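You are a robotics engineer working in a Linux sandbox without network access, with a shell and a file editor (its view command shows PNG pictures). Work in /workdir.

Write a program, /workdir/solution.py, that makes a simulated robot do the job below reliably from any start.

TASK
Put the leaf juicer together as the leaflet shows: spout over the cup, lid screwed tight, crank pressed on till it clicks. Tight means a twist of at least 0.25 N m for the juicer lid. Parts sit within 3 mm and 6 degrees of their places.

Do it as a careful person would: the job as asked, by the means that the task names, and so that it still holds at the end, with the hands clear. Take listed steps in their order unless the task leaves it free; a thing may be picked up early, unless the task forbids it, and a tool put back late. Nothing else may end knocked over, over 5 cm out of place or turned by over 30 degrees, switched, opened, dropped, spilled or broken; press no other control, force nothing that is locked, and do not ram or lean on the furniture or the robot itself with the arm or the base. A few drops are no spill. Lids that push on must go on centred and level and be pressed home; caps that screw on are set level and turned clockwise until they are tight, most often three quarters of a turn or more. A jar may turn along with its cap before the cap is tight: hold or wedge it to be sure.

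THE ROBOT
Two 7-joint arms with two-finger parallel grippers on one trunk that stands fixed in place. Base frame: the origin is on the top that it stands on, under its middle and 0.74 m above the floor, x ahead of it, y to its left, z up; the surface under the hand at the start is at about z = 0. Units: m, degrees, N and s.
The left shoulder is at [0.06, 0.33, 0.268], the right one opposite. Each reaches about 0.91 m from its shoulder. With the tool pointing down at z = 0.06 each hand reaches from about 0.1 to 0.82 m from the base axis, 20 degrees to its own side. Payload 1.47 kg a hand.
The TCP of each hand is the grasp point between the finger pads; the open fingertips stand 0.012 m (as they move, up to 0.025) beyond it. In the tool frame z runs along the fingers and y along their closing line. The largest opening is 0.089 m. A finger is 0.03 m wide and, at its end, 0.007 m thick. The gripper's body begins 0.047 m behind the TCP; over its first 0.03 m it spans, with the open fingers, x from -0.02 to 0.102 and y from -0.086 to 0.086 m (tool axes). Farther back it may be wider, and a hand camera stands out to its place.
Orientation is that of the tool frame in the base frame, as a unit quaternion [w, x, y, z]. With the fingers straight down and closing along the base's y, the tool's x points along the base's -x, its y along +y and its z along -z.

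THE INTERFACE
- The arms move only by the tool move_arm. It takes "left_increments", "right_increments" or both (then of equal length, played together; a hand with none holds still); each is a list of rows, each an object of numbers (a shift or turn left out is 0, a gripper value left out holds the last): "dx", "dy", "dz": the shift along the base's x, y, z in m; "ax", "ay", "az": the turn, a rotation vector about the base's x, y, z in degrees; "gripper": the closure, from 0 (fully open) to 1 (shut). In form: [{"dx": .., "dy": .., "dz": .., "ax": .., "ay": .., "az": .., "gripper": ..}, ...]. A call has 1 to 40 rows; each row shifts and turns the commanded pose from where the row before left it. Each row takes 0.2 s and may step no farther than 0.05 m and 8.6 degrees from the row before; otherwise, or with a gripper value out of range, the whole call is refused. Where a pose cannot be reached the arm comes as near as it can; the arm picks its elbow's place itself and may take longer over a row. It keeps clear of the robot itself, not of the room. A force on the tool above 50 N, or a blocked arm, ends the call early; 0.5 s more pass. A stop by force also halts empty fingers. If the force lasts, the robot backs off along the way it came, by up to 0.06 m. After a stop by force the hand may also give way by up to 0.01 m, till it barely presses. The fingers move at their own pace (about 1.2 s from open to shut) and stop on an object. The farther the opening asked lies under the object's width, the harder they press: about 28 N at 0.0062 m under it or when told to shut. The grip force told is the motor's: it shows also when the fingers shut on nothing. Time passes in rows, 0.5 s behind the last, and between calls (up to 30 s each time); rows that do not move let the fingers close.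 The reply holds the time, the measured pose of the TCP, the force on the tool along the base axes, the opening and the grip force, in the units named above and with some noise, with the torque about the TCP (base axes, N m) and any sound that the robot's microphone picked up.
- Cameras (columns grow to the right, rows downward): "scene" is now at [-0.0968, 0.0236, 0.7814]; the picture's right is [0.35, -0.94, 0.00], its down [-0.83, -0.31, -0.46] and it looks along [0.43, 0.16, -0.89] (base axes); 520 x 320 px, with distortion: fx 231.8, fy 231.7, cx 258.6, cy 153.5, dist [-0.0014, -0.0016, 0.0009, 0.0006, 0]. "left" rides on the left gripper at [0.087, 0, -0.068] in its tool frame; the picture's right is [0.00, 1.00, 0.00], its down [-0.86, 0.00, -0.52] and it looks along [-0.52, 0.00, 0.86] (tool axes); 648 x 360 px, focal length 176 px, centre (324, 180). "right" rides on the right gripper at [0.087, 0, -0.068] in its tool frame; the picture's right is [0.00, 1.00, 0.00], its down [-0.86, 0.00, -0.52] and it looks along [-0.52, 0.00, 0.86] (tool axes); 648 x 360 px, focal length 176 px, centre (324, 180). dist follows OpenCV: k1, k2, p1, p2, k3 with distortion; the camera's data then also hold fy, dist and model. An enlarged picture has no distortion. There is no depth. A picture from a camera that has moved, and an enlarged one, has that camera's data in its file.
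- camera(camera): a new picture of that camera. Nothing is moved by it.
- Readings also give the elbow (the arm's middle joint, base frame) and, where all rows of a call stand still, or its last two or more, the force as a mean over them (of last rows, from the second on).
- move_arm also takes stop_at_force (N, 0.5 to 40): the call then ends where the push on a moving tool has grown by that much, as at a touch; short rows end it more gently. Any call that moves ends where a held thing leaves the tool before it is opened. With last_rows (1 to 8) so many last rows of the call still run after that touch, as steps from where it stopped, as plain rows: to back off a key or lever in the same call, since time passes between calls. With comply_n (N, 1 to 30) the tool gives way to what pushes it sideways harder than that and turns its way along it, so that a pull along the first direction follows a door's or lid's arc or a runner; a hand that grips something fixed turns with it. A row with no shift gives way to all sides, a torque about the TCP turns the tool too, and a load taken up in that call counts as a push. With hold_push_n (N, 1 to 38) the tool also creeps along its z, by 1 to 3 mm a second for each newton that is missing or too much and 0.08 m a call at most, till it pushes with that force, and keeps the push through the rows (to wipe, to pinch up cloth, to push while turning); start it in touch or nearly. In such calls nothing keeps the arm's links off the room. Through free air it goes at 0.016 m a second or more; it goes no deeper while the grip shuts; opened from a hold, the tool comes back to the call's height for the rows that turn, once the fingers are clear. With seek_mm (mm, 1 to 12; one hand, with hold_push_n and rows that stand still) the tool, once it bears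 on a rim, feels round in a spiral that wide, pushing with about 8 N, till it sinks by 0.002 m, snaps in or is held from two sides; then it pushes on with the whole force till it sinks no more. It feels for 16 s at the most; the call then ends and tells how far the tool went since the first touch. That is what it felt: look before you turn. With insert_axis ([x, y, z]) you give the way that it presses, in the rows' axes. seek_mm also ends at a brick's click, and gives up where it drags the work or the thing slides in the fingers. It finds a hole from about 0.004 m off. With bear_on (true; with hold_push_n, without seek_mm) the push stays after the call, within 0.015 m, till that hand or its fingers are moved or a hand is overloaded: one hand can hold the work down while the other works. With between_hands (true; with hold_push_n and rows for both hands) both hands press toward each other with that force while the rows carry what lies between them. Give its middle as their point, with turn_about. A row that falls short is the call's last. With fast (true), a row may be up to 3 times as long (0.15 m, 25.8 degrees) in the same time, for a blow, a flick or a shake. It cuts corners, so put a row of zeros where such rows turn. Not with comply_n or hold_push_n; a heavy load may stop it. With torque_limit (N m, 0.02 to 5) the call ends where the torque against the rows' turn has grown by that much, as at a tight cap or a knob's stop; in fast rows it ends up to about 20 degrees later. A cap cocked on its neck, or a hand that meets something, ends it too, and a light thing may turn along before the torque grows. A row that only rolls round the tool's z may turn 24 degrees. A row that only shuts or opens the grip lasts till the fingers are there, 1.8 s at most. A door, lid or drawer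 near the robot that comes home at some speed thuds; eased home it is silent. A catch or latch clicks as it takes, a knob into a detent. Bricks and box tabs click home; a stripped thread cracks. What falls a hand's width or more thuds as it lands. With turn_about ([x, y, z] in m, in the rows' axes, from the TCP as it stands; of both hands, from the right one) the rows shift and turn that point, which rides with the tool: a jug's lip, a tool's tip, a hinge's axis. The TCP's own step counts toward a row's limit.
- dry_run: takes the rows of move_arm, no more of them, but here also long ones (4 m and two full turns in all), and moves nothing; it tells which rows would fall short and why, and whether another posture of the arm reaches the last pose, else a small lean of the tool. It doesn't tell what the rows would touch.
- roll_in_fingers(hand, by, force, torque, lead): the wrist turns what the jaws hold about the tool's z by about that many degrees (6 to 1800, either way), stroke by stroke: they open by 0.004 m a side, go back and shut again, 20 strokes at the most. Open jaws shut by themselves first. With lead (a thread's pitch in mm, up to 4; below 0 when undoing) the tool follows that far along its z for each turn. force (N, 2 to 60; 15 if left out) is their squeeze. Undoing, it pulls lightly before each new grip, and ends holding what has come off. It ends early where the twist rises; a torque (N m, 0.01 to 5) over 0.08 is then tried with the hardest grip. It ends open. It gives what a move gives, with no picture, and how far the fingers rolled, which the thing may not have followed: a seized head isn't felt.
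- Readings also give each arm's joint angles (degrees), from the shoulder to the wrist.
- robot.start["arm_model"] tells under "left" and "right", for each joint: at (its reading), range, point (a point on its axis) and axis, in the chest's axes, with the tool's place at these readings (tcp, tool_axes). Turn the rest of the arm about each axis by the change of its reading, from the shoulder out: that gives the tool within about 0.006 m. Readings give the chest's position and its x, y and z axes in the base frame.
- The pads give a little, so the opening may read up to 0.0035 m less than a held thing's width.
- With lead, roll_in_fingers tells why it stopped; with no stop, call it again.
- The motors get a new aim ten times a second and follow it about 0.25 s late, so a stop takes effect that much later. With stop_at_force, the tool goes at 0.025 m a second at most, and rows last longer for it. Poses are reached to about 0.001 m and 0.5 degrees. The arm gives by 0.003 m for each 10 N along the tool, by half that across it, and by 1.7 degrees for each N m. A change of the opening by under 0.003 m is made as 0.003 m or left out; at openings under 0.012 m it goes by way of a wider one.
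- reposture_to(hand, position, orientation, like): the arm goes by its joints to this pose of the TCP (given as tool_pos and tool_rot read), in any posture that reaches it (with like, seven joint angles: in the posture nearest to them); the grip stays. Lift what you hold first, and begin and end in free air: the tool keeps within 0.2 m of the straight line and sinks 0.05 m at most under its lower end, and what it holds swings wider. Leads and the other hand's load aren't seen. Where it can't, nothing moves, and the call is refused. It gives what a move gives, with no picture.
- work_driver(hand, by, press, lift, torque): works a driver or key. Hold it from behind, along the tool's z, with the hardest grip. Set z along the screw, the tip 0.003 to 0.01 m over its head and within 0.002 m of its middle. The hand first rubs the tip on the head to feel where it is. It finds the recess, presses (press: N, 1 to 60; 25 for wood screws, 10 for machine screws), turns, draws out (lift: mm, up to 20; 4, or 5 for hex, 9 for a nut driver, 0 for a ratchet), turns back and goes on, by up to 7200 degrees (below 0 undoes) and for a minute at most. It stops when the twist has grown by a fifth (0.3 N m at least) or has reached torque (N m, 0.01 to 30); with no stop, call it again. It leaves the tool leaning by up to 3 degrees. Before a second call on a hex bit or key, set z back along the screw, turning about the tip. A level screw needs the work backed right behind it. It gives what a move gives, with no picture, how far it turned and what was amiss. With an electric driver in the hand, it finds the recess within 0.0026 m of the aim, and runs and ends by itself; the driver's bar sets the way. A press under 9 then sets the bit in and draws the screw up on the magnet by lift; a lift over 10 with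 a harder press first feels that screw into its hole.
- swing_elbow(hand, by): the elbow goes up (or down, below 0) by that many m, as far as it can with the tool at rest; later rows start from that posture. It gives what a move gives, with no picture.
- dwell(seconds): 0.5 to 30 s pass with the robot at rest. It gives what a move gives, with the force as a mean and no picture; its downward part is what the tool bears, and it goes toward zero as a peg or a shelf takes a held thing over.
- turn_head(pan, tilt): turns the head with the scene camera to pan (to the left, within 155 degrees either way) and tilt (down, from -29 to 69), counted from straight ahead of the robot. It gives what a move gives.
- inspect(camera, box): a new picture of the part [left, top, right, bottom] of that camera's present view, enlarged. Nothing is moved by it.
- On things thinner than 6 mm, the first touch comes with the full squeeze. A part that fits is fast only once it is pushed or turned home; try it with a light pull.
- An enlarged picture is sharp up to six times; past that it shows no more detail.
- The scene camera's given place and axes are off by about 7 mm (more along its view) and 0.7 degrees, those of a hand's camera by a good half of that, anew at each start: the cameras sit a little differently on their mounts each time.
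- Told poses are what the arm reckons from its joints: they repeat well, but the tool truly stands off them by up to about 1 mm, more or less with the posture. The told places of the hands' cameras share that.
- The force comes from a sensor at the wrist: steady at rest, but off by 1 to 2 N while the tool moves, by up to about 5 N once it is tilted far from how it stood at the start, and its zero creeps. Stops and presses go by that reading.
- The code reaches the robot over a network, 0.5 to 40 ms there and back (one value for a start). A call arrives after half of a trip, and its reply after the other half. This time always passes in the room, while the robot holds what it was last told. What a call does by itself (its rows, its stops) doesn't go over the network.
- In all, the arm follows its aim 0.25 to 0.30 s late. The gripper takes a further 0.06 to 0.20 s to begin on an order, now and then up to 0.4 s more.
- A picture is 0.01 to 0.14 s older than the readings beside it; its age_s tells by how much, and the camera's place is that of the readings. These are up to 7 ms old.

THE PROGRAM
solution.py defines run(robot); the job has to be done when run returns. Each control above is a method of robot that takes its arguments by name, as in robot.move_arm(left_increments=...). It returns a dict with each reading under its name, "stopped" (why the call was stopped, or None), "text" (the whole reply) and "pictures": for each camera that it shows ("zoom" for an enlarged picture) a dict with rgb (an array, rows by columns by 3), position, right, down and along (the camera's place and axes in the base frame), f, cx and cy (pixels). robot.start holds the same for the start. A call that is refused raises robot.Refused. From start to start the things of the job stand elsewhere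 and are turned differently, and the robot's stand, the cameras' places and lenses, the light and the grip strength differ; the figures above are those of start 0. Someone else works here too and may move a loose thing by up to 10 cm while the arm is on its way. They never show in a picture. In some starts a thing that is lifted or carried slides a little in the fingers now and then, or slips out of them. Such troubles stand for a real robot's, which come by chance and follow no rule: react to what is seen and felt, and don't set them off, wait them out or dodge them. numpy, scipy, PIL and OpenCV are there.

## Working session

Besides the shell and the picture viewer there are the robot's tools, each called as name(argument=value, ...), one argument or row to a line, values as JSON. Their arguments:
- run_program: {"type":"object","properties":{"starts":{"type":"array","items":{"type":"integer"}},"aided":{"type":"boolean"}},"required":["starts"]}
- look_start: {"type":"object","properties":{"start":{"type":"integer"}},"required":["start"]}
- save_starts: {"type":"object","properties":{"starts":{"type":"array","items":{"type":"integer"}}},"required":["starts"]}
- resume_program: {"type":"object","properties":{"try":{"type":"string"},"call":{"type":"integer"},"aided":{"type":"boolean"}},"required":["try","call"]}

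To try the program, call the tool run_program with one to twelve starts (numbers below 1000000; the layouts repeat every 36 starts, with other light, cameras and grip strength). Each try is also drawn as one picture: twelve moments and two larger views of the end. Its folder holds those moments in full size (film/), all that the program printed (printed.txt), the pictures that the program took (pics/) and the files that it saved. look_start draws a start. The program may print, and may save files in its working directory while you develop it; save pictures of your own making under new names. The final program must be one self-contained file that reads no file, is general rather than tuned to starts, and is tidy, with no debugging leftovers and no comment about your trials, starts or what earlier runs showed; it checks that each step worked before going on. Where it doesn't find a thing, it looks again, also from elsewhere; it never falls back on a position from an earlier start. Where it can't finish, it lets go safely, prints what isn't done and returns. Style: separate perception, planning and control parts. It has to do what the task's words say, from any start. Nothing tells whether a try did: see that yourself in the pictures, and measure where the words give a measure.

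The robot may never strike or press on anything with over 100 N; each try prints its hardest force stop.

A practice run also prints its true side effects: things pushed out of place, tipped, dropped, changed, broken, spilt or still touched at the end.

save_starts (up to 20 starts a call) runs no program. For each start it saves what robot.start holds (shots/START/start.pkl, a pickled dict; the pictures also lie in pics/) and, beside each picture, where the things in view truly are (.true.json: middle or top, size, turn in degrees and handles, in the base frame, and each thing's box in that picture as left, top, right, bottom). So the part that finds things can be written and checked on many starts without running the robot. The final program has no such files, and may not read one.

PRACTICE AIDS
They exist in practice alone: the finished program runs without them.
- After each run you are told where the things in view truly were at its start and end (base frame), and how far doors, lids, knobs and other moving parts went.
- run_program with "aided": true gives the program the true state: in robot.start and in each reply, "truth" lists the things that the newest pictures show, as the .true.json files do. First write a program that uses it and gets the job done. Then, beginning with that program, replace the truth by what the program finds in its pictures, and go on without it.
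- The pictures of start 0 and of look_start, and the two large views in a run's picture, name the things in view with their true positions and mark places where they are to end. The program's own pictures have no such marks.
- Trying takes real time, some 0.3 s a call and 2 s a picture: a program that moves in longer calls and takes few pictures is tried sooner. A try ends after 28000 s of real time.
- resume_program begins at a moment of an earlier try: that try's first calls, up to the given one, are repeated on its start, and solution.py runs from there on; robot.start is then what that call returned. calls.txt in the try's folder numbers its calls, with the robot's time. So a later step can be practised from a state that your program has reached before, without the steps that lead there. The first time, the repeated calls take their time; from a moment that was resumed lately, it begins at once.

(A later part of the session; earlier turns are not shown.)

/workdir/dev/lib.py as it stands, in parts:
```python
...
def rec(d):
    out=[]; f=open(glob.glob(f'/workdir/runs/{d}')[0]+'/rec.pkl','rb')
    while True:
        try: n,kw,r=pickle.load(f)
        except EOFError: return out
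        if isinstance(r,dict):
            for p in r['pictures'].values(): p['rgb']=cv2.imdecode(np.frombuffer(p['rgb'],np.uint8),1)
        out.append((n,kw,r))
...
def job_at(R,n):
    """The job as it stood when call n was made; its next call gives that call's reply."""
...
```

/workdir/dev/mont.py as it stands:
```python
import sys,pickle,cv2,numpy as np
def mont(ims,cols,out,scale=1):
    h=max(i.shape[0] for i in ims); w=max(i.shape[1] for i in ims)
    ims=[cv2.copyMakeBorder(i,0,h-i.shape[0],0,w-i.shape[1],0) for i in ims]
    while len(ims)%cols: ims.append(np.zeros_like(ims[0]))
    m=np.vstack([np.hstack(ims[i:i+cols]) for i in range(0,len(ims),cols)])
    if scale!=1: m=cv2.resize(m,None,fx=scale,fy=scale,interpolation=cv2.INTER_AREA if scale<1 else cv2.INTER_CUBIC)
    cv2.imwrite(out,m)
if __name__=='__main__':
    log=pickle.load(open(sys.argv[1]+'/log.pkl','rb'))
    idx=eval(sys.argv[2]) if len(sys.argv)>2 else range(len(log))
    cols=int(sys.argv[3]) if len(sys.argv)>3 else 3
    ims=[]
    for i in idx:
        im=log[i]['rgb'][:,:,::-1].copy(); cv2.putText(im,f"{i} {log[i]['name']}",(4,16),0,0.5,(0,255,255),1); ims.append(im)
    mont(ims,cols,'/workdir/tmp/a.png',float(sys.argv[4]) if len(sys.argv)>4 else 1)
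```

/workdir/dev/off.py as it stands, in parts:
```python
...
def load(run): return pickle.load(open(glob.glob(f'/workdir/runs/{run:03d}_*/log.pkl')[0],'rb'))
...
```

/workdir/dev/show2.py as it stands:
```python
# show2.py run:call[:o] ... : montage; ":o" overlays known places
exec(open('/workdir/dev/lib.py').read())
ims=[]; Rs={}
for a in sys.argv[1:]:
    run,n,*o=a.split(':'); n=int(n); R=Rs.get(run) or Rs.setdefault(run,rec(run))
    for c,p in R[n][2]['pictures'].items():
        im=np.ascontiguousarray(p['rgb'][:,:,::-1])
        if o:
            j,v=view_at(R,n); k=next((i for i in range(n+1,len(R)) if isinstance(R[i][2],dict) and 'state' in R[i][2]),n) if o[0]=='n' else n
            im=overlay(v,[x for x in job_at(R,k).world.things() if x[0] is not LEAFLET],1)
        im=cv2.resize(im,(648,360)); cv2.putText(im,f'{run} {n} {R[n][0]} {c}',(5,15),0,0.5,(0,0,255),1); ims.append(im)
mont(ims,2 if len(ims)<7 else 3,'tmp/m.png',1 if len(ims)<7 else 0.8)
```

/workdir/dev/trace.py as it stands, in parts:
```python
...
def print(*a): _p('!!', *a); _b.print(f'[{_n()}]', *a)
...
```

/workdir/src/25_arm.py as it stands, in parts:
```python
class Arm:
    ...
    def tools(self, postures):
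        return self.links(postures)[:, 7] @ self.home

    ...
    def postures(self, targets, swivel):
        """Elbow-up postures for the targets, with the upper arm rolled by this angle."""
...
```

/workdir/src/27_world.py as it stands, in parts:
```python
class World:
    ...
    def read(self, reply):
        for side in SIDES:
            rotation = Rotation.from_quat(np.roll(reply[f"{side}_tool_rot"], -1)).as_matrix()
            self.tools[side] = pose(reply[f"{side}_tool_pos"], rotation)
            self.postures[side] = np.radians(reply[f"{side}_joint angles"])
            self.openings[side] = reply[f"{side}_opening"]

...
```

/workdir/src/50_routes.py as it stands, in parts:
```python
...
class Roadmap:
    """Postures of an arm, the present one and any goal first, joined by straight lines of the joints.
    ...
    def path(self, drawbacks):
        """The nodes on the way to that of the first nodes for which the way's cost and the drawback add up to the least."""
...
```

```bash
cd /workdir; cat > tmp/gz_a.py <<'EOF'
import pickle,numpy as np,collections
np.set_printoptions(precision=1,suppress=True,linewidth=170)
rows=pickle.load(open('tmp/gz1.pkl','rb'))+pickle.load(open('tmp/gz2.pkl','rb'))
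by=collections.defaultdict(list)
for r in rows: by[r['run']].append(r)
st=collections.defaultdict(list)
for run,rs in by.items():
    rs=[r for r in rs if r['ca']>0.3]
    for k in 'cf':
        m=np.median([r[k][:2] for r in rs],0)
        for r in rs:
            away=(r[k]-r['eye'])[:2]; away/=np.linalg.norm(away); d=(r[k][:2]-m)*1000
            st[r['part'],r['guide'],k].append((d@away,d@[away[1],-away[0]],r[k][2]*1000,r[k+'a']))
    if run.startswith('032'):
        for s in ('left','right'):
            q=[r for r in rs if r['side']==s]
            if q: print(run,s,len(q),'c',np.mean([r['c'] for r in q],0)*1000,np.std([r['c'] for r in q],0)*1000,'f',np.mean([r['f'] for r in q],0)*1000,np.std([r['f'] for r in q],0)*1000)
for k in sorted(st): v=np.array(st[k]); print(k,len(v),'mean',v.mean(0)[:3],'sd',v.std(0)[:3],'max',abs(v).max(0)[:3],'agr %.2f'%v[:,3].mean())
EOF
python3 tmp/gz_a.py
```

```text
032_start48 left 9 c [327.5 273.6  -0. ] [0.9 0.5 0.1] f [327.5 273.6  -0.2] [0.9 0.4 0.5]
032_start48 right 3 c [328.4 274.    0.3] [0.1 0.6 0.3] f [328.5 274.    0.4] [0.  0.6 0.4]
032_start49 left 11 c [256.9 274.3  -0.1] [0.5 1.  0.3] f [256.8 274.4   0.1] [0.6 1.  1.1]
032_start49 right 10 c [259.  274.1   0.4] [0.6 0.2 0.2] f [259.3 273.8   1.3] [0.5 0.3 0.7]
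032_start50 left 9 c [326.  274.5   0. ] [0.4 0.3 0.2] f [325.9 274.6   0. ] [0.4 0.3 0.9]
032_start50 right 4 c [327.3 274.    0.2] [0.6 0.3 0.2] f [327.4 274.    0.3] [0.6 0.4 0.3]
032_start51 left 1 c [ 291.6 -237.6    0.2] [0. 0. 0.] f [ 291.6 -237.6    0.2] [0. 0. 0.]
032_start51 right 14 c [ 292.  -238.     0.2] [0.7 0.5 0.2] f [ 291.8 -237.6    1.1] [1.  0.9 1. ]
032_start52 left 4 c [188.6 274.6  -0.1] [0.9 0.3 0. ] f [188.8 274.7  -0.3] [0.9 0.3 0.3]
032_start52 right 12 c [187.7 275.5   0.2] [0.5 0.7 0.2] f [188.  275.3   0.9] [0.9 0.9 1. ]
032_start53 left 8 c [237.4 124.9   0. ] [0.2 0.3 0.1] f [237.4 124.9   0.1] [0.2 0.3 0.8]
032_start53 right 9 c [238.  124.1  -0.2] [1.1 0.8 0.3] f [237.9 124.3  -0.2] [1.3 0.8 1.3]
032_start54 left 6 c [327.2 345.    0.1] [0.7 0.9 0.1] f [327.3 345.1   0.2] [0.8 0.9 0.4]
032_start54 right 3 c [328.  343.6  -0. ] [0.1 0.2 0.2] f [328.  343.8  -0.2] [0.  0.  0.1]
032_start55 left 7 c [187.7 -24.    0. ] [0.3 0.6 0.1] f [187.6 -24.    0.1] [0.5 0.6 0.5]
032_start55 right 5 c [188.2 -23.8   0.1] [0.3 0.6 0.2] f [188.1 -24.    0.2] [0.3 0.4 0.8]
('auger', 'basket', 'c') 31 mean [-0.8  0.4 -0.1] sd [0.7 0.5 0.1] max [2.3 1.3 0.3] agr 0.76
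('auger', 'basket', 'f') 31 mean [-0.7  0.3 -0.4] sd [0.8 0.6 0.9] max [2.5 1.4 3. ] agr 0.77
('basket', 'bowl', 'c') 35 mean [-0.8 -0.   0.1] sd [0.6 0.7 0.1] max [2.3 1.9 0.4] agr 0.79
('basket', 'bowl', 'f') 35 mean [-1.  -0.1  0.9] sd [0.8 0.8 0.9] max [2.4 2.4 3. ] agr 0.80
('bowl', 'base', 'c') 33 mean [-0.6 -0.  -0.1] sd [0.6 0.7 0.1] max [1.6 1.7 0.4] agr 0.84
('bowl', 'base', 'f') 33 mean [-0.4 -0.  -0.5] sd [0.6 0.7 0.6] max [1.6 1.9 1.7] agr 0.87
('crank', 'auger', 'c') 24 mean [-0.1  0.1 -0. ] sd [0.6 0.7 0.1] max [1.5 2.  0.2] agr 0.84
('crank', 'auger', 'f') 24 mean [-0.   0.2 -0.1] sd [0.7 0.9 0.8] max [1.9 2.  1.9] agr 0.86
('cup', 'base', 'c') 47 mean [0.1 0.1 0.2] sd [0.9 0.7 0.3] max [2.2 1.6 0.8] agr 0.79
('cup', 'base', 'f') 47 mean [0.1 0.  0.3] sd [0.9 0.7 0.6] max [1.7 1.5 1.6] agr 0.79
('lid', 'auger', 'c') 32 mean [-0.6  0.2 -0. ] sd [0.8 0.5 0.1] max [2.4 1.4 0.3] agr 0.89
('lid', 'auger', 'f') 32 mean [-0.4  0.2 -0.3] sd [0.8 0.6 0.5] max [2.4 1.8 1.8] agr 0.89
('lid', 'bowl', 'c') 37 mean [-0.2  0.1  0.2] sd [1.1 0.5 0.1] max [3.8 1.5 0.4] agr 0.91
('lid', 'bowl', 'f') 37 mean [-0.8  0.2  1.9] sd [0.8 0.5 1.8] max [2.6 1.4 7.7] agr 0.94
('lid', 'seal ring', 'c') 34 mean [0.1 0.1 0. ] sd [0.7 0.4 0.1] max [2.7 1.1 0.3] agr 0.97
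('lid', 'seal ring', 'f') 34 mean [-0.   0.1  0.4] sd [0.6 0.4 0.6] max [1.6 1.1 2.3] agr 0.97
('seal ring', 'basket', 'c') 47 mean [-0.4  0.2  0.1] sd [0.5 0.6 0.2] max [1.9 1.4 0.6] agr 0.77
('seal ring', 'basket', 'f') 47 mean [-0.6  0.2  0.6] sd [0.8 0.6 0.9] max [3.6 1.4 3.9] agr 0.78
('sieve', 'base', 'c') 32 mean [-0.1  0.1 -0. ] sd [0.6 0.6 0.4] max [1.4 1.1 0.9] agr 0.83
('sieve', 'base', 'f') 32 mean [-0.1  0.1  0. ] sd [0.7 0.6 0.5] max [1.5 1.2 1.1] agr 0.85
```

```bash
cd /workdir; cat > tmp/ft.py <<'EOF'
exec(open('/workdir/dev/lib.py').read())
R=rec(sys.argv[1]); s=sys.argv[2]
for n in eval(sys.argv[3]):
    c,k,r=R[n]
    if isinstance(r,dict) and s+'_tool_pos' in r:
        print(n,c,{a:(len(b) if isinstance(b,list) else b) for a,b in k.items()},np.array(r[s+'_tool_pos'])*1000,'F',np.array(r[s+'_ft_force']),'M',np.array(r[s+'_moment']),'op %.1f'%(r[s+'_opening']*1000),[l for l in r['text'].split('\n') if 'went' in l or 'stopped' in l or 'heard' in l])
EOF
python3 tmp/ft.py 032_start49 right "[*range(86,109),*range(310,334)]" | cut -c1-420; python3 - <<'EOF'
import re
t=open('/workdir/runs/032_start49/printed.txt').read()
print(t[-600:])
EOF
sed -n 1,105p src/20_models.py
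```

```text
86 move_arm {'right_increments': 1} [207.  219.1 202.6] F [-0.2 -0.3 -0.3] M [ 0.05 -0.04  0.01] op 52.1 []
87 move_arm {'right_increments': 28, 'stop_at_force': 4} [207.6 219.4  69.7] F [-0.2 -0.5 -0.6] M [ 0.06 -0.03  0.01] op 52.1 []
88 dwell {'seconds': 0.5} [207.4 219.3  70.1] F [-0.1 -0.5 -0.4] M [ 0.06 -0.02  0.02] op 52.1 []
90 move_arm {'right_increments': 1, 'stop_at_force': 6} [208.7 219.7  69. ] F [ 0.  -0.4 -0.3] M [0.05 0.   0.01] op 52.1 []
91 move_arm {'right_increments': 8, 'stop_at_force': 4} [207.9 220.3  64. ] F [ 0.2 -0.1  1.2] M [ 0.06 -0.06  0.01] op 52.1 ["stopped in row 6 (right hand): the force on the tool changed by as much as was asked; the commanded pose now lies on the row's line, as far along as the tool got"]
92 move_arm {'right_increments': 2} [206.6 219.8  69. ] F [ 0.  -0.2 -0.5] M [ 0.04 -0.01  0.02] op 52.1 []
93 move_arm {'right_increments': 2, 'stop_at_force': 4} [208.4 218.9  70.3] F [-0.2 -0.2 -0.5] M [ 0.03 -0.03  0.01] op 52.1 []
94 dwell {'seconds': 0.5} [208.3 218.9  70.2] F [-0.2 -0.2 -0.5] M [ 0.03 -0.03  0.01] op 52.1 []
96 move_arm {'right_increments': 1, 'stop_at_force': 6} [208.  220.   70.1] F [-0.3 -0.4 -0.6] M [ 0.07 -0.05  0.  ] op 52.1 []
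97 move_arm {'right_increments': 8, 'stop_at_force': 4} [208.2 219.5  63.8] F [-0.1 -0.2  0.8] M [ 0.08 -0.01  0.03] op 52.1 ["stopped in row 6 (right hand): the force on the tool changed by as much as was asked; the commanded pose now lies on the row's line, as far along as the tool got"]
98 move_arm {'right_increments': 10, 'hold_push_n': 8, 'seek_mm': 3, 'insert_axis': 3} [209.5 220.3  63.3] F [-1.   0.6  6.3] M [ 0.05 -0.09  0.05] op 52.1 ['the right tool went since the first touch: [0.0012, -0.0002, -0.0002]']
99 move_arm {'right_increments': 5, 'stop_at_force': 4} [209.4 219.1  63.3] F [-0.2  0.   0.5] M [ 0.03 -0.01  0.02] op 52.1 ["stopped in row 3 (right hand): the force on the tool changed by as much as was asked; the commanded pose now lies on the row's line, as far along as the tool got"]
100 move_arm {'right_increments': 2} [209.8 218.1  69.5] F [ 0.  -0.2 -0.5] M [0.03 0.   0.02] op 52.1 []
101 move_arm {'right_increments': 2, 'stop_at_force': 4} [208.  219.4  70.3] F [-0.1 -0.1 -0.4] M [ 0.02 -0.02  0.01] op 52.1 []
102 dwell {'seconds': 0.5} [207.9 219.5  70.1] F [-0.1 -0.2 -0.5] M [ 0.03 -0.01  0.02] op 52.1 []
104 move_arm {'right_increments': 1, 'stop_at_force': 6} [207.9 219.7  69.1] F [-0.1 -0.1 -0.5] M [ 0.01 -0.02  0.01] op 52.1 []
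105 move_arm {'right_increments': 8, 'stop_at_force': 4} [208.2 219.1  63.6] F [-0.1  0.   0.8] M [ 0.06 -0.05  0.01] op 52.1 ["stopped in row 7 (right hand): the force on the tool changed by as much as was asked; the commanded pose now lies on the row's line, as far along as the tool got"]
106 move_arm {'right_increments': 10, 'hold_push_n': 8, 'seek_mm': 3, 'insert_axis': 3} [207.4 220.4  63. ] F [ 1.6 -2.2  4.9] M [-0.03 -0.17 -0.01] op 52.1 ['the right tool went since the first touch: [-0.0009, 0.0006, -0.0003]']
107 move_arm {'right_increments': 5, 'stop_at_force': 4} [207.1 220.   63. ] F [ 0.9 -0.2  0.6] M [ 0.01 -0.1  -0.01] op 52.1 ["stopped in row 3 (right hand): the force on the tool changed by as much as was asked; the commanded pose now lies on the row's line, as far along as the tool got"]
108 move_arm {'right_increments': 2} [205.1 220.5  69.6] F [-0.1 -0.4 -0.5] M [ 0.05 -0.02  0.01] op 52.1 []
310 dwell {'seconds': 0.5} [247.6 255.1 191.7] F [ 0.   0.  -0.2] M [ 0.01 -0.02  0.  ] op 8.9 []
312 move_arm {'right_increments': 1, 'stop_at_force': 6} [247.6 255.1 191.7] F [-0.1  0.  -0.2] M [ 0.   -0.03  0.  ] op 8.9 []
313 move_arm {'right_increments': 9, 'stop_at_force': 4} [247.9 255.1 184.3] F [ 0.1 -0.1  0.6] M [ 0.01 -0.04  0.01] op 8.9 ["stopped in row 4 (right hand): the force on the tool changed by as much as was asked; the commanded pose now lies on the row's line, as far along as the tool got"]
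314 move_arm {'right_increments': 2} [247.8 255.  192.1] F [-0.2  0.1 -0.3] M [-0.02 -0.05  0.  ] op 8.9 []
315 move_arm {'right_increments': 1, 'stop_at_force': 4} [248.3 256.4 191.8] F [-0.1  0.1 -0.2] M [-0.01 -0.04 -0.01] op 8.9 []
316 dwell {'seconds': 0.5} [248.3 256.3 191.9] F [-0.1  0.  -0.2] M [ 0.   -0.03 -0.01] op 8.9 []
318 move_arm {'right_increments': 1, 'stop_at_force': 6} [247.7 254.9 191.6] F [ 0.2  0.2 -0.1] M [-0.04  0.01  0.  ] op 8.9 []
319 dwell {'seconds': 0.5} [247.8 255.  191.6] F [0.1 0.2 0. ] M [-0.03  0.    0.  ] op 8.9 []
321 move_arm {'right_increments': 1, 'stop_at_force': 6} [247.8 255.  191.6] F [ 0.1  0.2 -0.1] M [-0.03  0.   -0.01] op 8.9 []
322 move_arm {'right_increments': 9, 'stop_at_force': 4} [247.9 255.3 184.6] F [-0.4 -0.3  0.6] M [ 0.02 -0.04  0.  ] op 8.9 ["stopped in row 4 (right hand): the force on the tool changed by as much as was asked; the commanded pose now lies on the row's line, as far along as the tool got"]
323 move_arm {'right_increments': 10, 'hold_push_n': 8, 'seek_mm': 3, 'insert_axis': 3} [247.9 258.  184.2] F [-0.9 -5.2  9.2] M [-0.13 -0.1  -0.05] op 8.9 ['the right tool went since the first touch: [-0.0001, 0.0023, -0.0001]']
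324 move_arm {'right_increments': 8, 'stop_at_force': 4} [247.8 257.2 183.9] F [-0.3 -1.3  1.2] M [-0.02 -0.04 -0.01] op 8.9 ["stopped in row 4 (right hand): the force on the tool changed by as much as was asked; the commanded pose now lies on the row's line, as far along as the tool got"]
325 move_arm {'right_increments': 2} [246.9 257.4 191.4] F [-0.1  0.  -0.3] M [-0.01 -0.02  0.  ] op 8.9 []
326 move_arm {'right_increments': 2, 'stop_at_force': 4} [248.4 255.2 192.5] F [ 0.1  0.1 -0.2] M [-0.01  0.01  0.  ] op 8.9 []
327 dwell {'seconds': 0.5} [248.3 255.3 192.3] F [ 0.2  0.2 -0.2] M [-0.03  0.01  0.  ] op 8.9 []
329 move_arm {'right_increments': 1, 'stop_at_force': 6} [248.2 255.4 191.3] F [ 0.   0.  -0.2] M [ 0.01 -0.02  0.  ] op 8.9 []
330 move_arm {'right_increments': 9, 'stop_at_force': 4} [248.2 255.1 184.4] F [0.1 0.  0.5] M [ 0.01 -0.03  0.  ] op 8.9 ["stopped in row 5 (right hand): the force on the tool changed by as much as was asked; the commanded pose now lies on the row's line, as far along as the tool got"]
331 move_arm {'right_increments': 10, 'hold_push_n': 8, 'seek_mm': 3, 'insert_axis': 3} [247.9 255.7 183.9] F [ 1.9 -2.   8.5] M [-0.04 -0.18 -0.03] op 8.9 ['the right tool went since the first touch: [-0.0006, 0.0003, -0.0003]']
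332 move_arm {'right_increments': 8, 'stop_at_force': 4} [248.  256.2 184.2] F [ 0.  -0.6  1.1] M [ 0.02 -0.05  0.  ] op 8.9 ["stopped in row 4 (right hand): the force on the tool changed by as much as was asked; the commanded pose now lies on the row's line, as far along as the tool got"]
333 move_arm {'right_increments': 2} [247.8 255.9 191. ] F [-0.1 -0.1 -0.3] M [ 0.02 -0.03  0.  ] op 8.9 []
[108] Trouble: the cup doesn't go onto the base.
[333] Trouble: the seal ring doesn't go onto the basket.
[404] Trouble: the auger wasn't found.
[575] Trouble: the right arm has no free way.
[575] Trouble: the right arm has no free way.
[575] Trouble: the right arm has no free way.
[575] Trouble: the right arm has no free way.
[575] Trouble: the right arm has no free way.
[575] Trouble: the right arm has no free way.
[575] Trouble: the right arm has no free way.
[575] Giving up: the right arm has no free way. Not done: put in the crank, press home the crank.
[578] cpu 439.3



# ======================================================================================
# Models: the robot's body, the furniture and the juicer's parts (sizes in mm)
# ======================================================================================

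WIDEST = 0.0888
TOOL_DOWN = turn(Y_AXIS, 180)
CAMERA_MOUNT = shift(0.087, 0, -0.068) @ turn(Y_AXIS, -31.13) @ turn(Z_AXIS, 90)
ARM_FOOT = Shape(Lathe([(0, 0), (64, 0), (64, 14), (0, 14)]), Lathe([(0, 14), (50, 14), (50, 320), (0, 320)]),
                 Block((-105, 0), (-25, 25), (10, 60)))
ARM_KEEP_OUT = Shape(Lathe([(0, 0), (75, 0), (75, 125), (0, 125)]), Lathe([(0, 125), (67, 125), (67, 320), (0, 320)]),
                     Block((-105, 0), (-25, 25), (10, 60)))
MAST = Shape(Lathe([(0, 0), (50, 0), (50, 88), (0, 88)]), Block((-110, 73), (-26, 26), (88, 107)),
             Balls(np.linspace((0, 0, 0.11), (-0.14, 0, 0.66), 30), np.full(30, 0.02)))

# Rods that fill out the right arm when it stands straight up: link, both ends measured from the
# shoulder, radius. The left arm is its mirror image.
ARM_RODS = (
    (2, (0, 82, 0), (0, 82, 50), 52),
    (2, (0, 70, 80), (0, 0, 130), 50),
    (2, (0, 0, 130), (0, 0, 190), 48),
    (3, (0, 0, 190), (52, -20, 293), 50),
    (4, (52, 55, 293), (-25, 50, 380), 48),
    (4, (-25, 30, 400), (-25, 0, 450), 46),
    (5, (-25, 0, 450), (-25, 0, 540), 44),
    (5, (-25, 30, 570), (-25, 50, 636), 40),
    (6, (-25, -15, 636), (-101, 0, 636), 42),
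    (6, (-101, 0, 610), (-101, 0, 690), 42),
    (7, (-101, 0, 715), (-101, 0, 730), 47),
)


def fingertip(opening):
    """How far the fingertips stand beyond the tool's centre point at this opening."""
    return np.sqrt(0.055 ** 2 - (opening / 2 - 0.0089) ** 2) - 0.03004


@functools.cache
def gripper(opening_mm):
    """The hand with its camera, in the tool's frame."""
    half, tip = opening_mm / 2, fingertip(opening_mm * MM) / MM
    fingers = [Block((-width, width), (side * inner, side * outer), span) for side in (1, -1)
               for width, inner, outer, span in ((16, half, half + 7, (tip - 41, tip)),
                                                 (9.5, half + 7, half + 14, (tip - 42, tip - 9)),
                                                 (16, half + 3, half + 22, (tip - 62, tip - 36)),
                                                 (8, half + 15, 60 + 0.64 * half, (-88, tip - 52)))]
    return Shape(*fingers, Block((-28, 28), (-53, 53), (-100, -46)), Block((-38, 38), (-50, 50), (-150, -100)),
                 Block((-59, -30), (-17, 17), (-119, -82)), Block((35, 80), (-6, 6), (-126, -85)),
                 Block((74, 111), (-15, 15), (-99, -63)))


def hand_balls(opening):
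    """Centres and radii of balls that wrap the hand, in the tool's frame."""
    half, tip = opening / MM / 2, fingertip(opening) / MM
    pairs = [(0, half + 6, tip - 15, 22), (0, half + 14, tip - 46, 26), (0, 0.64 * half + 36, -62, 30), (0, 22, -80, 42)]
    balls = np.array([(x, side * y, z, radius) for x, y, z, radius in pairs for side in (1, -1)]
                     + [(0, 0, -125, 54), (92, 0, -81, 29), (58, 0, -105, 26), (-44, 0, -100, 26)]) * MM
    return balls[:, :3], balls[:, 3]


def finger_outline(opening):
    """The fingers' edges that the hand's own camera sees against the background."""
    tip, runs = fingertip(opening) / MM, []
    for side in (1, -1):
        for run in ([(16.7, 7.05, -4), (16.7, 7.05, -9)], [(9.4, 13.75, -16), (9.4, 13.75, -34)],
                    [(13, 3.5, 1.3), (13, 6.5, 1.3)], [(9, 0, -2.2), (-9, 0, -2.2)],
                    [(-13.9, 0.15, -7), (-13.9, 0.15, -34)]):
            runs.append([(x, side * (opening / MM / 2 + y), tip + z) for x, y, z in run])
    return Shape(lines=Lines(*runs), clear=True)


def square(half, z):
    return [(half, half, z), (-half, half, z), (-half, -half, z), (half, -half, z), (half, half, z)]


BASE = Shape(
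    Block((-60, 116), (-50, 50), (2.2, 9), "pine", "xy"), Block((-57, 113), (-47, 47), (0, 12), "pine"),
    Block((-27, 27), (-27, 27), (12, 78), "pine"),
    *[Block(x, y, (78, 90), "pine") for side in ((19, 27), (-19, -27)) for x, y in ((side, (-27, 27)), ((-27, 27), side))],
    Lathe([(30.8, 12), (30.8, 15.6), (27.05, 15.6), (27.05, 12)], "pine", at=(66.7, 0)),
    *[Lathe([(4.5, 12), (2.9, 14.8), (0, 14.8)], "steel", at=(x, y), creases=[1]) for x in (-48, 104) for y in (-38, 38)],
    lines=Lines(square(27, 90), square(19, 90), square(19, 78), square(27, 12),
                *[[(x, y, 12), (x, y, 90)] for x in (-27, 27) for y in (-27, 27)]))
CUP = Shape(Lathe([(0, 0), (26, 0), (26, 52), (24.2, 52), (24.6, 2.4), (0, 2.4)], "glass"), clear=True)
SIEVE = Shape(Lathe([(0, 0), (20.2, 0), (22.2, 2.8), (22.2, 3.2), (0, 3.2)], "steel", creases=[1, 2]),
              Lathe([(22.2, 3.2), (22.2, 14), (26.75, 14), (26.75, 24), (23.6, 24), (19.5, 20), (19.5, 3.2)], "orange",
                    creases=range(1, 7)))
BOWL_BODY = Shape(Lathe([(0, 13.5), (26, 13.5), (26, 70), (23.75, 70), (22.5, 68.7), (22.5, 18.4), (0, 18.4)], "white"),
                  Block((-17.85, 17.85), (-17.85, 17.85), (0, 13.5), "white", "xyz"))
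SPOUT = Shape(Block((24, 58.2), (-7, 7), (14.5, 16.5), "white"),
              *[Block((24, 58.2), y, (14.5, 25.7), "white", "xy") for y in ((5.2, 7), (-5.2, -7))])
BOWL = Shape(*BOWL_BODY.solids, *SPOUT.solids)
BASKET = Shape(Lathe([(0, 0), (19.8, 0), (21.8, 2), (21.8, 50.5), (21.8, 61), (20.25, 61)], "steel"),
               Lathe([(20.25, 61), (19, 59.7), (19, 2.7), (0, 2.7)], "dim", creases=[1, 2]))
RING = Shape(Lathe([(26, 0), (26, 9.8), (22.75, 9.8), (22.75, 0), (26, 0)], "red"))
AUGER = Shape(Lathe([(0, 0), (15, 0), (17.6, 2.1), (17.6, 50), (13.6, 50), (13.6, 55.4), (0, 55.4)], "brown",
                    creases=[1, 2, 5]),
              Lathe([(6, 55.4), (6, 103.1), (4.2, 105), (0, 105)], "steel"))
LID = Shape(Lathe([(26.7, 22.5), (26.7, 0), (30.2, 0), (30.2, 25.5), (7, 25.5), (7, 22.5), (26.7, 22.5)], "lime"),
            Lathe([(9.2, 25.5), (9.2, 42.8), (7.4, 42.8), (7.4, 25.5)], "lime", at=(-19.2, 0), creases=[0, 1, 2]))
CRANK = Shape(Lathe([(6.6, 15), (6.6, 0), (11, 0), (11, 19), (9.5, 20.6), (0, 20.6)], "steel", creases=[1, 2, 3, 4]),
              Block((8, 57), (-7.4, 7.4), (0.2, 5.8), "steel", "x"),
              Lathe([(0, 0), (11, 0), (11, 7.3), (0, 7.3)], "steel", at=(65, 0)),
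              Lathe([(8.2, 7.3), (11, 12.9), (11, 39.2), (8, 42.2), (0, 42.2)], "black", at=(65, 0)))
```

```bash
cd /workdir; grep -h "Trouble\|Giving" runs/02[3-9]*/printed.txt runs/03*/printed.txt | sed 's/^\[[0-9]*\] //' | sed 's/the \(cup\|sieve\|bowl\|basket\|seal ring\|auger\|lid\|crank\) slipped/X slipped/' | cut -c1-70 | sort | uniq -c | sort -rn | head -40; grep -l "doesn't go onto" runs/*/printed.txt; grep -c seek_mm runs/02[3-9]*/trace.txt runs/03*/trace.txt | grep -v ":0"
```

```text
     93 Trouble: X slipped out of the fingers.
     12 Trouble: the sieve isn't where it was.
     12 Trouble: the seal ring wasn't found.
      9 Trouble: the fingers didn't get round the bowl.
      7 Trouble: the right arm has no free way.
      7 Trouble: no hand came to rest over the basket.
      6 Trouble: the sieve wasn't found.
      6 Trouble: the hand has no room to turn the lid.
      6 Trouble: the cup isn't under the hand.
      6 Trouble: the bowl doesn't sit in the fingers as it should.
      5 Trouble: the cup wasn't found.
      5 Trouble: neither hand can bring the crank to its place.
      5 Trouble: neither hand can bring the auger to its place.
      4 Trouble: neither hand can bring the cup to its place.
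      4 Trouble: neither hand can bring the bowl to its place.
      3 Trouble: the left arm was stopped on its way.
      3 Trouble: the cup isn't where it was.
      3 Trouble: the bowl wasn't found.
      3 Trouble: the bowl doesn't come within easy reach.
      3 Trouble: the basket isn't under the hand.
      2 Trouble: the spout isn't where it seemed to be.
      2 Trouble: the sieve isn't under the hand.
      2 Trouble: the lid doesn't go onto the seal ring.
      2 Giving up: the seal ring wasn't found. Not done: put in the seal ring,
      2 Giving up: something is in the way of the lid. Not fitted: lid, crank.
      1 Trouble: the seal ring isn't under the hand.
      1 Trouble: the seal ring doesn't go onto the basket.
      1 Trouble: the lid isn't under the hand.
      1 Trouble: the fingers didn't get round the auger.
      1 Trouble: the cup doesn't sit in the fingers as it should.
      1 Trouble: the cup doesn't go onto the base.
      1 Trouble: the bowl isn't where it was.
      1 Trouble: the auger wasn't found.
      1 Giving up: the sieve wasn't found. Not done: put in the sieve, put in 
      1 Giving up: the sieve isn't where it was. Not done: put in the sieve, p
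      1 Giving up: the right arm has no free way. Not done: put in the crank, 
      1 Giving up: the fingers didn't get round the bowl. Not done: put in the
      1 Giving up: the bowl wasn't found. Not done: put in the bowl, put in th
      1 Giving up: the bowl doesn't sit in the fingers as it should. Not done:
      1 Giving up: the bowl doesn't come within easy reach. Not done: put in t
runs/020_start18/printed.txt
runs/020_start19/printed.txt
runs/020_start9/printed.txt
runs/023_start30/printed.txt
runs/024_start1/printed.txt
runs/032_start49/printed.txt
runs/023_start30/trace.txt:3
runs/024_start1/trace.txt:2
runs/024_start31/trace.txt:1
runs/024_start5/trace.txt:1
runs/026_start11/trace.txt:1
runs/026_start22/trace.txt:1
runs/026_start30/trace.txt:1
runs/032_start49/trace.txt:5
runs/032_start52/trace.txt:1
```

```bash
cd /workdir; cat > tmp/nw.py <<'EOF'
exec(open('/workdir/dev/lib.py').read())
R=rec('032_start49'); j=job_at(R,575); w=j.world; A=j.airspace
print({k.name:v[:3,3] for k,v in w.places.items()}); print(w.loads.keys(), np.degrees(w.postures['right']), np.degrees(w.postures['left']), w.tools['right'], w.tools['left'][:3,3])
rm=Roadmap(A,'right',w.postures['left']); print('end rooms',rm.end_rooms*1000,len(rm.nodes),rm.first_perch)
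t=time.time(); print(rm.path(np.r_[np.full(rm.first_perch,np.inf),np.zeros(len(rm.nodes)-rm.first_perch)]), time.time()-t)
for n in range(556,562): print(n,R[n][0],R[n][2]['right_tool_pos'],R[n][2]['right_joint angles'],R[n][2]['left_joint angles'])
EOF
python3 tmp/nw.py; python3 dev/show2.py 032_start49:575:o 032_start49:563
```

```text
{'leaflet': array([0.54, 0.15, 0.  ]), 'base': array([0.26, 0.27, 0.  ]), 'cup': array([0.21, 0.23, 0.01]), 'sieve': array([0.21, 0.23, 0.05]), 'bowl': array([0.26, 0.28, 0.08]), 'basket': array([0.26, 0.27, 0.1 ]), 'seal ring': array([0.26, 0.27, 0.15]), 'auger': array([0.26, 0.28, 0.1 ]), 'lid': array([0.26, 0.27, 0.14])}
dict_keys(['right']) [125.   -2.4   7.4 126.  -33.   65.2 -65.7] [-84.3  -7.   -5.2 102.9  -0.6  84.3 135.7] [[-0.71 -0.57  0.42 -0.15]
 [-0.49  0.82  0.28  0.05]
 [-0.5  -0.   -0.86  0.21]
 [ 0.    0.    0.    1.  ]] [0.06 0.77 0.36]
end rooms [[392.02 302.44 333.82 341.87 313.37 329.95 200.98 178.94  38.16 261.7   28.71]] 118 16
None 5.806303024291992
556 reposture_to [0.4419, -0.1112, 0.36] [31.6, -7.1, -1.8, 103.0, 0.1, 84.1, -0.3] [-87.5, 23.7, -3.7, 63.9, 1.5, 92.6, 134.3]
557 reposture_to [0.4415, -0.1103, 0.36] [31.8, -7.0, -1.6, 102.9, -0.2, 84.2, 0.0] [-84.3, -7.2, -5.2, 103.1, -0.6, 84.1, 135.7]
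558 reposture_to [0.0067, -0.1083, 0.4842] [97.5, -54.6, 4.6, 120.4, -0.2, 94.4, -135.9] [-84.3, -7.0, -5.2, 102.9, -0.6, 84.3, 135.7]
559 reposture_to [-0.0759, -0.1162, 0.4087] [103.6, -53.9, 18.0, 130.6, -0.3, 88.2, -128.1] [-84.3, -7.0, -5.2, 102.9, -0.6, 84.3, 135.7]
560 reposture_to [-0.1854, -0.0733, 0.3518] [126.7, -34.4, 19.9, 133.0, -20.8, 71.4, -98.9] [-84.3, -7.0, -5.2, 102.9, -0.6, 84.3, 135.7]
561 reposture_to [-0.1494, 0.0523, 0.2094] [128.0, -2.7, 4.4, 126.1, -32.8, 64.9, -66.0] [-84.3, -7.0, -5.2, 102.9, -0.6, 84.3, 135.7]
```

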